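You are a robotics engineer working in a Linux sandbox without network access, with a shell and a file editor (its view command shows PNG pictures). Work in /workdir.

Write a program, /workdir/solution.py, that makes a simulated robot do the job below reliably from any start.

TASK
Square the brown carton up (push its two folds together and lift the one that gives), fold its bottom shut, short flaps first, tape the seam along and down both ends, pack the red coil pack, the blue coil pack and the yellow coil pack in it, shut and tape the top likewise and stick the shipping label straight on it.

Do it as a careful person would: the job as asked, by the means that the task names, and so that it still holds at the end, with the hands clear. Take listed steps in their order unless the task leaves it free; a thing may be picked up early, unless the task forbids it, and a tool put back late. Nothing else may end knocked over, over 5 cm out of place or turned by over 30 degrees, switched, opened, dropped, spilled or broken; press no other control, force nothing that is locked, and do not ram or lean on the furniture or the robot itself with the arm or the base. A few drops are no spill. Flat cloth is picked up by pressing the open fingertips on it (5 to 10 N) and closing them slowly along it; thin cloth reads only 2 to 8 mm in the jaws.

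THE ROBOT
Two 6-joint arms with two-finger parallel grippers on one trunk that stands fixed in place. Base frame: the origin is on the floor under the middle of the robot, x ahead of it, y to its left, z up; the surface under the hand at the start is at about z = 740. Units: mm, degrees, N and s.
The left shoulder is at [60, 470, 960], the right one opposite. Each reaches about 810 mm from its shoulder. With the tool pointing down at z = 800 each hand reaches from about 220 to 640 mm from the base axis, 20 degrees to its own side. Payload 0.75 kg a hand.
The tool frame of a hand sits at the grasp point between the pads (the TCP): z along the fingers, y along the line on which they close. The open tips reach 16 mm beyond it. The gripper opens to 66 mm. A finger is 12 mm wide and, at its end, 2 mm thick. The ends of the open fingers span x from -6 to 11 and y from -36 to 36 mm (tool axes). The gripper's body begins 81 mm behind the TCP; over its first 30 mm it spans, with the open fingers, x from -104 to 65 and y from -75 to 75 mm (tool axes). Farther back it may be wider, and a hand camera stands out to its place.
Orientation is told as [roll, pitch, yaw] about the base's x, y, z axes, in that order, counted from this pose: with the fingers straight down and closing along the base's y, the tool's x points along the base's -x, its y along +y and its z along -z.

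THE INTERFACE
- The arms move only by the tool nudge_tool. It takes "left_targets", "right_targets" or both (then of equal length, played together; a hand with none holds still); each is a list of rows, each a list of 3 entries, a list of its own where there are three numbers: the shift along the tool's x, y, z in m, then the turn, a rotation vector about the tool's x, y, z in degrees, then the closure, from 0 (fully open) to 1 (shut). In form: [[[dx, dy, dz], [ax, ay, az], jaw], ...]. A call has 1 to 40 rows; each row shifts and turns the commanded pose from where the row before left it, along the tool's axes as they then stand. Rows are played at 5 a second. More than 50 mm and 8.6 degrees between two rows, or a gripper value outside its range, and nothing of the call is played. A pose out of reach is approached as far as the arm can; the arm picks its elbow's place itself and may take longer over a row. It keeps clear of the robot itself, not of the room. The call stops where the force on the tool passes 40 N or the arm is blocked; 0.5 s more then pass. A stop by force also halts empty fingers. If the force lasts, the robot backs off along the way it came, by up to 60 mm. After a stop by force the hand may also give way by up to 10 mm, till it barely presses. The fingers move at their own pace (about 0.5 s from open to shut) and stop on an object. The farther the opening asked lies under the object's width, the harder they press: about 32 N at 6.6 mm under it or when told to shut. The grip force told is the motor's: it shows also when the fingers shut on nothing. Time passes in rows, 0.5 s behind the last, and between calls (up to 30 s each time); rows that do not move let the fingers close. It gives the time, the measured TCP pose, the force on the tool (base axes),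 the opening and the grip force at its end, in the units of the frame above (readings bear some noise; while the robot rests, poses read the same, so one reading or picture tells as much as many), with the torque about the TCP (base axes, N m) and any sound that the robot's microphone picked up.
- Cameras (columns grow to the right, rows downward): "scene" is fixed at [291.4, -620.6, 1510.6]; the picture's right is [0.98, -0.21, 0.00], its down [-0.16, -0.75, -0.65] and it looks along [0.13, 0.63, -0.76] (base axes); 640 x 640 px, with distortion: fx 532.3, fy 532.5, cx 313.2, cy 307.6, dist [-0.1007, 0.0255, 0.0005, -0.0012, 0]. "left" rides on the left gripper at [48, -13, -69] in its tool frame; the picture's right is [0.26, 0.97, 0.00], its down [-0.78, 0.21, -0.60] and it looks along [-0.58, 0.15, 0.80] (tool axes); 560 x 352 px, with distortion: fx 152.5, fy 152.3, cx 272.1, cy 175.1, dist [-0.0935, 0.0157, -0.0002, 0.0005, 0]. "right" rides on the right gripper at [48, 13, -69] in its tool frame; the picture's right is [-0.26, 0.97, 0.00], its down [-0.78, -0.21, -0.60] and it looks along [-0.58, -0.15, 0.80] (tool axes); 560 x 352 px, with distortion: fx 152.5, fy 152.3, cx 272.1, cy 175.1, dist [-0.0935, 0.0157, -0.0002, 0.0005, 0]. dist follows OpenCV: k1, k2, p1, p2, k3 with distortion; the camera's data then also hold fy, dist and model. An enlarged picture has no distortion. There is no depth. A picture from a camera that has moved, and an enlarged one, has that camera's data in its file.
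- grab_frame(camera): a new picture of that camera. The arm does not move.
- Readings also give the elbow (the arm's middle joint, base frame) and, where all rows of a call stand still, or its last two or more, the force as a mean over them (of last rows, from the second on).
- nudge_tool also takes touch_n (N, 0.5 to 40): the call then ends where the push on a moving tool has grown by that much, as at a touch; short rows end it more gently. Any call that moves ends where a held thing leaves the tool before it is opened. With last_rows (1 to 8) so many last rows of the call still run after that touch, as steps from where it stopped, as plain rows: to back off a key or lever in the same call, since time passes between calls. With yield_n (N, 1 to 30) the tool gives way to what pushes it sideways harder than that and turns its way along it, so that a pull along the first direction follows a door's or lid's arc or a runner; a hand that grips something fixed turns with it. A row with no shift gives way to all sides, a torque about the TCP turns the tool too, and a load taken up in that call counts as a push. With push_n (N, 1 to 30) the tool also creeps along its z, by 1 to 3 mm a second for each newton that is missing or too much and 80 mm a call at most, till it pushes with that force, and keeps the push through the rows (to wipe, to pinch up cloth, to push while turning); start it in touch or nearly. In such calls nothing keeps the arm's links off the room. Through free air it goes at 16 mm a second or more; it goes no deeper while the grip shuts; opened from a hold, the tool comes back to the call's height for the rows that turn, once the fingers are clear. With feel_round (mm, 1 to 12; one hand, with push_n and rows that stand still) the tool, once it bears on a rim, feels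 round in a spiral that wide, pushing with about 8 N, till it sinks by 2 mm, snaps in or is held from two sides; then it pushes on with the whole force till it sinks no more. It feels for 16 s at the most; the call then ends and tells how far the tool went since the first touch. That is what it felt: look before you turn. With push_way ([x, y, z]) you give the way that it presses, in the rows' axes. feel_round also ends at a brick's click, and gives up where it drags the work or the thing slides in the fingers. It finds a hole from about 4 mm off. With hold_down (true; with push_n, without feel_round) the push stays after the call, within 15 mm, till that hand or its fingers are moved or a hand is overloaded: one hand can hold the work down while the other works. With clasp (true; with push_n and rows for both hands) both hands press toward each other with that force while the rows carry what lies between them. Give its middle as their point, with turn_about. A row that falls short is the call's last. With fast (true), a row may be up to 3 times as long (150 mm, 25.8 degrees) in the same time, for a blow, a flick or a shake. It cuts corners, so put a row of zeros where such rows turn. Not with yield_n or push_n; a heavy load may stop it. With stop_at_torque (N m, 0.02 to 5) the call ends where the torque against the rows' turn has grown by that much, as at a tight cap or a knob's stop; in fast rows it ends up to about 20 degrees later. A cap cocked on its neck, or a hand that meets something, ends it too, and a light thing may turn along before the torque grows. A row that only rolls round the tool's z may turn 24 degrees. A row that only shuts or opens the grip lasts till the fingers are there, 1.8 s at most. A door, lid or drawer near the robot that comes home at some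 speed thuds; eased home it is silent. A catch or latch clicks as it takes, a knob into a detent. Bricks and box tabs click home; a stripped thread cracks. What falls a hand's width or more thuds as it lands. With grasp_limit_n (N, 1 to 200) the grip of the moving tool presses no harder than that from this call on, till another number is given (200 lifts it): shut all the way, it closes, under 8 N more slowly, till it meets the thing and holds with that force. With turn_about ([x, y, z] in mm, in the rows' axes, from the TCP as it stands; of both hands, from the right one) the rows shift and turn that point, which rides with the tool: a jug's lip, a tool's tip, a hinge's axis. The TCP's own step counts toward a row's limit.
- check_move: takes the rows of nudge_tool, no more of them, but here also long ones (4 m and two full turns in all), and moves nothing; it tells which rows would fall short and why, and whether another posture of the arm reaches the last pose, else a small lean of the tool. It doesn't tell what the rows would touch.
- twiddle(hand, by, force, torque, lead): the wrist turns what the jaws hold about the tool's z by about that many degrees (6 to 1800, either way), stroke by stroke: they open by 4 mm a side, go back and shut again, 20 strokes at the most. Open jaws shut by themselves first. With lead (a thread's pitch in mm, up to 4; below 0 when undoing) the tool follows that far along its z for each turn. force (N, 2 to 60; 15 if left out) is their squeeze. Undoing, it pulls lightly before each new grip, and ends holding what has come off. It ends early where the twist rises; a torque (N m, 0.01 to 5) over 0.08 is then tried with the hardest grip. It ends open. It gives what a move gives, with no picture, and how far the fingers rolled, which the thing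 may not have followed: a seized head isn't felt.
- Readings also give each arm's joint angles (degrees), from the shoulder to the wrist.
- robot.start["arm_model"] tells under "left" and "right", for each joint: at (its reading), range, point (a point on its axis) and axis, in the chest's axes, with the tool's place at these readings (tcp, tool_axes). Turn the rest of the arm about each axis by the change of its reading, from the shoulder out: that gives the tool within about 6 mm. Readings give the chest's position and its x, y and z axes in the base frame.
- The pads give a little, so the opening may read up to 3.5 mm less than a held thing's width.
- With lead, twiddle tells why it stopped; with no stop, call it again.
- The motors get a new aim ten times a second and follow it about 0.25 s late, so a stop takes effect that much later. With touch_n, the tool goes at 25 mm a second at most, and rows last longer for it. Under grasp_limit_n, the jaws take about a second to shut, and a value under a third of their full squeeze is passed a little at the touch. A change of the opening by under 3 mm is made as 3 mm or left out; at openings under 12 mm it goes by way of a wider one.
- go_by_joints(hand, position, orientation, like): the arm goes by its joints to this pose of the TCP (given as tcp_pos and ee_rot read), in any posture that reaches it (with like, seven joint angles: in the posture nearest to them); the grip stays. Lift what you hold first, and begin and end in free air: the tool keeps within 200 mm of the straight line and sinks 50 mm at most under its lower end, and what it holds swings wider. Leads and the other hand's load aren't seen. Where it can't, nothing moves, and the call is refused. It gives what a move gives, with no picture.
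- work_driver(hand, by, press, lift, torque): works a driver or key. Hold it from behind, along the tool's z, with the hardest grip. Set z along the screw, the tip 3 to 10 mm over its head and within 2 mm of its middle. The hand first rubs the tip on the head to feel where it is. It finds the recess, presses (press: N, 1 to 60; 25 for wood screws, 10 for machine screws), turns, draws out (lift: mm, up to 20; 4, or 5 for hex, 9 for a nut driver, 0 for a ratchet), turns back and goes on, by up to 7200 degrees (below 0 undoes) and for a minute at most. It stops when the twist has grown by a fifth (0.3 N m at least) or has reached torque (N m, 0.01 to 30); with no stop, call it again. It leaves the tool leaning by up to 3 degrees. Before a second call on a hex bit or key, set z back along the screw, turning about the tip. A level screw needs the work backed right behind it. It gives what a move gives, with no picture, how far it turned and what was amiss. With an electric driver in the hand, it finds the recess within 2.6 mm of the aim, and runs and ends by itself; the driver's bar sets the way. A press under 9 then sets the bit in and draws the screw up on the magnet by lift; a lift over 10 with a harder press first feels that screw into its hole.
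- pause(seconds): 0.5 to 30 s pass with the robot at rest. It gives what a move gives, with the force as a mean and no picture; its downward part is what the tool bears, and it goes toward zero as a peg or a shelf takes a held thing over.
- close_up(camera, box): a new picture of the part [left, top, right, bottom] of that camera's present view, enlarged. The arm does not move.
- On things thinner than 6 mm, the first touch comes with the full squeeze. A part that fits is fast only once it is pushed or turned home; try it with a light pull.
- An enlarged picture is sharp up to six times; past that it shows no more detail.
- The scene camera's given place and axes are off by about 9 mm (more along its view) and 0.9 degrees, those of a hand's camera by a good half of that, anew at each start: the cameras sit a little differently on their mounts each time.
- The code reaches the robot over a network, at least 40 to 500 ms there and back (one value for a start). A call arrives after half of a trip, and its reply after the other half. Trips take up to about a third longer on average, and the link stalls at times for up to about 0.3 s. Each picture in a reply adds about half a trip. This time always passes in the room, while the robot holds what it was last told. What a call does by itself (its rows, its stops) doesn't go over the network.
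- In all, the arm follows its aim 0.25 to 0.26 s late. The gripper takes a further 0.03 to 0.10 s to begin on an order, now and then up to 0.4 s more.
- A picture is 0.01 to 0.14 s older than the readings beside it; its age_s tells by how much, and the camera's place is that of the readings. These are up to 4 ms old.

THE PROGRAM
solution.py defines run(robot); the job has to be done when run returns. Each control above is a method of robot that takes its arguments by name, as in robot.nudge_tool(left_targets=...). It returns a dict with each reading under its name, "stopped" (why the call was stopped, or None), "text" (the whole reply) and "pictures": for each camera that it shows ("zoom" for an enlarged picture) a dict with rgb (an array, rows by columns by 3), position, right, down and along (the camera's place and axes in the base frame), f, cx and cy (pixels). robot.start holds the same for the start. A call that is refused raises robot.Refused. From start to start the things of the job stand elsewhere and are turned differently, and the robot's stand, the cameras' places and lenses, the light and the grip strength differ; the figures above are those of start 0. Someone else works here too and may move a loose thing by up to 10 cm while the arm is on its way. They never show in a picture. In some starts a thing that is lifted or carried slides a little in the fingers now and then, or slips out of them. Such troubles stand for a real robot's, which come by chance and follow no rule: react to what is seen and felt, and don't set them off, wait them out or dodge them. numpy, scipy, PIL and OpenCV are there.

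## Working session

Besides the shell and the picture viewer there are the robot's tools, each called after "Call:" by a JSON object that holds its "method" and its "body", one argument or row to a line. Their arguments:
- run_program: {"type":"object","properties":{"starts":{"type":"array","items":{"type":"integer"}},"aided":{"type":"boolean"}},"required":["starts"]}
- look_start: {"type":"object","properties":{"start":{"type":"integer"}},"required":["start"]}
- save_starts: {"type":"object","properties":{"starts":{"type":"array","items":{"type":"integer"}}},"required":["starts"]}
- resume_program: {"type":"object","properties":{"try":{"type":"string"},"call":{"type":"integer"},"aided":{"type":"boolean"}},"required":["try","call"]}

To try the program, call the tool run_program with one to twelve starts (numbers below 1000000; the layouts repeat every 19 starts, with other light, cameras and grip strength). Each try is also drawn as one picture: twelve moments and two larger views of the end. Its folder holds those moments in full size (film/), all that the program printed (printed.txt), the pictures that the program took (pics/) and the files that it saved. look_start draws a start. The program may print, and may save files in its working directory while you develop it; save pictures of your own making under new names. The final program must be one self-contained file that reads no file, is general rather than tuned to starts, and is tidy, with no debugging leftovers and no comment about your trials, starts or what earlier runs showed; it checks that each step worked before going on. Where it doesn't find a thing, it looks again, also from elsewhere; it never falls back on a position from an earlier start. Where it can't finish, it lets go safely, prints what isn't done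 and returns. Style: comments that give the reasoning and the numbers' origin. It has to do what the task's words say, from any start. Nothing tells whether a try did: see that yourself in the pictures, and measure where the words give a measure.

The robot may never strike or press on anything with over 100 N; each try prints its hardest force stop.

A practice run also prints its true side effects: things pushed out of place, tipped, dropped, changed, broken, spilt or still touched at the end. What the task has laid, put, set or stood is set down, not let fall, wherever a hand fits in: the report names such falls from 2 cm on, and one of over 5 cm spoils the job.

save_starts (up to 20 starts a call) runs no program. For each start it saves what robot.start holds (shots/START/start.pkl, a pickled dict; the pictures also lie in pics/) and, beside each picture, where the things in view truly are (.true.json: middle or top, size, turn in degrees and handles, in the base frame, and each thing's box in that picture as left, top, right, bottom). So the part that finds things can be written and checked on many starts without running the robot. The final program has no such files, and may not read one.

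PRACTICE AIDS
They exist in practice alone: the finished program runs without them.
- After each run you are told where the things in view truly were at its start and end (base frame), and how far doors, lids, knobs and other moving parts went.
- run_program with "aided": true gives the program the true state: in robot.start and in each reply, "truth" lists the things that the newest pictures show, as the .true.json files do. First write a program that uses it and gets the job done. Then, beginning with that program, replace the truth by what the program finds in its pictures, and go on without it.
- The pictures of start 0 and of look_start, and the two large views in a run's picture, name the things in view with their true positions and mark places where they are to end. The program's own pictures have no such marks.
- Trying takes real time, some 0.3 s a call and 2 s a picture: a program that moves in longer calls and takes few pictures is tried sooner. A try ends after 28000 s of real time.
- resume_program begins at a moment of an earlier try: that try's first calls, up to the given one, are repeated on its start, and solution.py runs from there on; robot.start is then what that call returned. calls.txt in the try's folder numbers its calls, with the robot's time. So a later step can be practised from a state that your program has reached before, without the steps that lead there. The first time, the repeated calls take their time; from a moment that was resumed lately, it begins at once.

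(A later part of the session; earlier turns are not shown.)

```bash
cd /workdir && sed -n 498,582p parts/80_job.py; grep -n -A32 "^def pack_slot" parts/70_poses.py; grep -n -B1 -A3 "PACK_HOLD =\|^PACK\b\|^PACK =" parts/*.py; grep -n -A16 "^def pack_grip" parts/70_poses.py
```

```text
        candidates = landings(self.room, self.carton, TOP_UP, upright, packing_runs)
        options = [best_stand(candidates, upright.moved(380, y, -90), 0.1) for y in (-160, -220, -280)]
        self.tumble(TOP_UP, max(options, key=lambda carton: min(relay_spot(self.room.supposing('carton', carton))[0], 12)))

    def locate_pack(self, colour, hand=None):
        """Find a pack. One that has slipped from the fingers may stand on end, and is then laid flat."""
        for _ in range(3):
            was = self.things[colour]
            pack = self.locate(colour, replace(PACK, z=min(was.z, PACK.z)).moved(was.x, was.y, was.yaw), 130, 40, hand=hand)
            if pack.form is not ON_END.form:
                return pack
            run, after = toppling(self.room, pack, colour)
            self.approach(run, colour)
            self.body.move(run, step=8)
            self.note(colour, after)
        raise Trouble(f'the {colour} pack does not lie down')

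    def slot_under(self, pack):
        """The nearest free slot if the pack is within the carton's walls, else None."""
        along, across = (pack.centre - self.carton.centre) @ columns(self.carton.along, self.carton.across)
        inside = abs(along) < LENGTH / 2 and abs(across) < WIDTH / 2
        return min(self.free_slots, key=lambda slot: abs(SLOT_WIDTH * slot - along)) if inside else None

    def look_inside(self, colour):
        """A pack that has slipped from the fingers over the carton, if the last look from above shows it there; else None."""
        slot = self.slot_under(self.things[colour])
        if slot is None:
            return None
        centre, _ = pack_slot(self.carton, slot)
        return find(PACK.moved(*centre[:2], self.carton.yaw + 90), self.views, SOUGHT[colour].masks, 40, 15)

    def note_pack(self, colour, pack):
        slot = self.slot_under(self.note(colour, pack))
        if slot is not None:
            self.free_slots.remove(slot)
            self.packed.add(colour)
            del self.room.things[colour]

    def see_hold(self, hand, colour):
        """See how the pack now lies in the fingers. False if its sticker ought to show there and does not."""
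        hold = find_held_pack(self.body.look(hand), colour, self.pack_hold)
        self.pack_hold = self.pack_hold if hold is None else hold
        return hold is not None or self.things[colour].form is not PACK.form

    def take_pack(self, hand, colour, hold):
        body, arm, pack = self.body, self.body.arms[hand], self.things[colour]
        self.approach(picking_run(hand, pack, hold), colour)
        # The open fingers have only 6 mm to spare on each side, hence a second look from close by.
        pack = find(pack, [body.look(hand)], SOUGHT[colour].masks, 8, 6) or pack
        at = partial(pack_grip, pack.centre, pack.axes, hold=hold)
        body.go(hand, at(35), step=10, settle=1)
        body.go(hand, shifted(at(0), -at_height(arm.offset, 0)), step=8, settle=1)
        # A finger that stops short stands on the pack; or, by one that has fallen, on its neighbour, and takes it so much higher.
        self.pack_hold = hold + Y * arm.offset[2]
        astride = arm.offset[2] < 10 or pack.form is not PACK.form
        if not (astride and 38 < body.grip(hand, 0) < 60 and self.see_hold(hand, colour) and abs(self.pack_hold[0] - hold[0]) < 13):
            raise Trouble(f'the fingers missed the {colour} pack')
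        held = pack_in_hand(*self.pack_hold)
        del self.room.things[colour]
        arm.holds, arm.load, arm.cargo = colour, (PACK_WEIGHT, held.p), cargo_balls(PACK.body.placed(held.p, held.R), 27)
        body.go(hand, at(70), step=15)

    def set_pack_down(self, hand, centre, axes, height, hold, slack):
        """Lower the held pack till it stands, which may be `slack` mm sooner than thought, and let go."""
        body, arm = self.body, self.body.arms[hand]
        above, near, down = (pack_grip(centre, axes, up, hold=hold) for up in (height, 55, -3))
        body.go(hand, near, step=12, settle=1)
        # The hand lags by some mm, which is made up for before its rail and bracket pass the flaps' edges.
        lack = -at_height(arm.offset, 0)
        with contextlib.suppress(Stopped):
            body.go(hand, shifted(near, lack - Z * 10), shifted(down, lack), step=6, settle=2)
        if arm.pose.p[2] - down.p[2] > slack:
            raise Trouble('a pack has not gone down')
        self.note_pack(arm.holds, PACK_ON_TABLE.moved(*centre[:2], bearing(axes[:, 0])))
        arm.unload()
        body.grip(hand, OPEN)
        body.go(hand, above, step=15)

    def park_pack(self, hand):
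        """Set the held pack down where the right hand reaches it."""
        self.see_hold(hand, self.body.arms[hand].holds)
        spot = relay_spot(self.room, hand, self.pack_hold)[1]
        self.body.approach(hand, [pack_grip(spot.centre, spot.axes, up, hold=self.pack_hold) for up in (70, 0)])
        self.set_pack_down(hand, spot.centre, spot.axes, 70, self.pack_hold, 35)

197:def pack_slot(carton, slot):
198-    """Centre and axes of a pack as it touches the carton's floor. In the outer slots
199-    it is rolled by 23 degrees, which keeps the hand's rail off the short flap."""
200-    axes = about(2, carton.yaw + 90) @ about(0, -23 * slot) @ about(1, 5)
201-    rest = np.abs(axes[2]) @ PACK_SIZE / 2
202-    return carton.point(SLOT_WIDTH * slot, 10, BOARD / 2 - SHORT_HINGE + rest), axes
203-
204-
205-def picking_run(hand, pack, hold=PACK_HOLD):
206-    return {hand: [pack_grip(pack.centre, pack.axes, up, OPEN, hold) for up in (70, 25, 0)]}
207-
208-
209-def toppling(room, pack, colour):
210-    """The roomiest way to push over a pack that stands on end: the run, and the pack after it.
211-    It tips once its top has gone 45 mm."""
212-    ways = []
213-    for hand, way in itertools.product(HANDS, (pack.axes[:, 0], -pack.axes[:, 0])):
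214-        run = {hand: [shifted(pose, Z * 90) for pose in pushing_run(hand, pack.centre - way * 27, way, 60)[hand]]}
215-        after = UNMARKED.moved(*(pack.centre + way * 80)[:2], pack.yaw)
216-        points = after.shape().samples(27)
217-        spare = min(room_for(room, [run], HERE, but=(colour,))[0], room.above_table(points, (colour,)).min(), -on_grid(room.from_table, points).max())
218-        ways.append((spare, run, after))
219-    return max(ways, key=lambda entry: entry[0])[1:]
220-
221-
222-def packing_runs(carton):
223-    return [{'right': [pack_grip(*pack_slot(carton, slot), up, OPEN) for up in (170, 60, 0)]} for slot in SLOTS]
224-
225-
226-def label_grip(label, along, up, pitch, opening):
227-    """Fingers above and below a label, their tips `along` it from its middle."""
228-    way = label.axes[:, 0]
229-    return tip_pose(label.centre + way * along + Z * up, tool_frame(way * cos(pitch) - Z * sin(pitch), leftward(way)), opening)
parts/30_shapes.py-131-PACK_SIZE, STICKER_SIZE, PACK_WEIGHT = (104, 54, 44), (88, 46, 0.6), 1.5
parts/30_shapes.py:132:PACK = Thing(block(0, 0, 22, STICKER_SIZE), block(0, 0, 0, PACK_SIZE), TABLE + 26)
parts/30_shapes.py-133-PACK_ON_TABLE = replace(PACK, z=TABLE + PACK_SIZE[2] / 2)
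parts/30_shapes.py-134-# A pack that has fallen may show no sticker on top, and then its width is not told from its height.
parts/30_shapes.py-135-UNMARKED, ON_END = (Thing(*[block(0, 0, 0, size)] * 2, TABLE + size[2] / 2) for size in ((104, 49, 49), (49, 49, 104)))
--
parts/30_shapes.py-144-# 28 degrees: in the carton, the bracket then passes the far flap and the camera the near one.
parts/30_shapes.py:145:PACK_HOLD = vec(30, 7, 28)
parts/30_shapes.py-146-ODD_HOLDS = vec(30, 7, 5), vec(0, 7, 28)       # for a pack that lies hard by the platform, or before the carton
parts/30_shapes.py-147-
parts/30_shapes.py-148-
189:def pack_grip(centre, axes, up=0, opening=None, hold=PACK_HOLD):
190-    along, height, lean = hold
191-    return tip_pose(centre + axes @ vec(along, 0, height) + Z * up, axes @ leaning(X, lean), opening)
192-
193-
194-SLOTS, SLOT_WIDTH = (0, 1, -1), 65             # the middle one first, while the fingers have room on both sides
195-
196-
197-def pack_slot(carton, slot):
198-    """Centre and axes of a pack as it touches the carton's floor. In the outer slots
199-    it is rolled by 23 degrees, which keeps the hand's rail off the short flap."""
200-    axes = about(2, carton.yaw + 90) @ about(0, -23 * slot) @ about(1, 5)
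201-    rest = np.abs(axes[2]) @ PACK_SIZE / 2
202-    return carton.point(SLOT_WIDTH * slot, 10, BOARD / 2 - SHORT_HINGE + rest), axes
203-
204-
205-def picking_run(hand, pack, hold=PACK_HOLD):
```

```bash
cd /workdir && grep -n -A42 "    def lower\|    def touch\|    def feel" parts/60_motion.py | head -120; grep -n "    def " parts/60_motion.py
```

```text
201:    def feel_down(self, poses):
202-        """Lower hands through their poses, 2 mm at a time, till something stops them. Returns how far from the poses that was."""
203-        found = {}
204-        for up in range(3, -12, -2):
205-            heights = {hand: self.arms[hand].tip[2] for hand in poses if hand not in found}
206-            self.move({hand: [shifted(poses[hand], Z * up)] for hand in heights}, settle=1)
207-            for hand, height in heights.items():
208-                arm = self.arms[hand]
209-                if height - arm.tip[2] < 0.7 and arm.offset[2] > 1.8:
210-                    found[hand] = Z * (up + arm.offset[2])
211-            if len(found) == len(poses):
212-                return found
213-        raise Trouble('the fingers do not find the table')
214-
215-    def press_together(self, yaw, force, lift=0):
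216-        """Have the hands press toward each other along a carton at this yaw, and upward, from their next move on."""
217-        for hand, arm in self.arms.items():
218-            arm.push = (-SIDE[hand] * heading(yaw) * force + Z * lift, FINGERTIP)
219-
220-    def relax(self):
221-        """Have both hands stop pressing with their next move."""
222-        self.left.push = self.right.push = NO_FORCE
223-
224-    def distance_for(self, hand, but=()):
225-        """Distance from the room and from the other arm, as a function of points."""
226-        other = self.arms[OTHER[hand]]
227-        centres, radii = arm_balls(other.hand, other.aim, other.balls())
228-
229-        def distance(points):
230-            apart = np.sqrt(np.maximum((points ** 2).sum(-1)[..., None] - 2 * points @ centres.T + (centres ** 2).sum(1), 0))
231-            return np.minimum(self.room.distance(points, but), (apart - radii).min(-1))
232-        return distance
233-
234-    def travel(self, hand, posture, opening=None):
235-        """A free move, round whatever is in the way; what is carried tilts by some 25 degrees at most.
236-        The fingers take their opening on the way."""
237-        arm = self.arms[hand]
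238-        opening = arm.opening if opening is None else float(opening)
239-        route = find_route(hand, arm.aim, posture, arm.balls(max(opening, arm.width)), self.distance_for(hand),
240-                           0.45 if arm.holds else 2)
241-        track = []
242-        for a, b in zip(route, route[1:]):
243-            postures = np.linspace(a, b, int(np.abs((b - a) * vec(1.3, 1.3, 1.3, 1, 1, 1)).sum() / 11) + 2)
26:    def __init__(self, hand, reply):
37:    def unload(self):
40:    def take(self, reply):
47:    def goal(self):
51:    def pose(self):
55:    def tip(self):
60:    def offset(self):
65:    def aim_where_it_is(self):
69:    def balls(self, opening=None):
72:    def aim_at(self, posture):
89:    def __init__(self, robot):
104:    def adopt(self, errors):
110:    def view(self, camera, picture):
118:    def look(self, camera):
121:    def call(self, control, moving=(), **arguments):
139:    def pause(self, seconds):
142:    def swing(self, arm, posture):
150:    def play(self, tracks):
172:    def move(self, paths, step=25, turn=5.5, settle=0):
190:    def go(self, hand, *poses, **pace):
193:    def shift(self, hand, by, **pace):
196:    def grip(self, hand, opening):
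201:    def feel_down(self, poses):
215:    def press_together(self, yaw, force, lift=0):
220:    def relax(self):
224:    def distance_for(self, hand, but=()):
229:        def distance(points):
234:    def travel(self, hand, posture, opening=None):
253:    def back_off(self, hand):
270:    def approach(self, hand, poses):
279:    def viewpoints(self, hand, target, distance, slants):
294:    def look_at(self, hand, shape, distance, slants, side=None, past=Boxes()):
```

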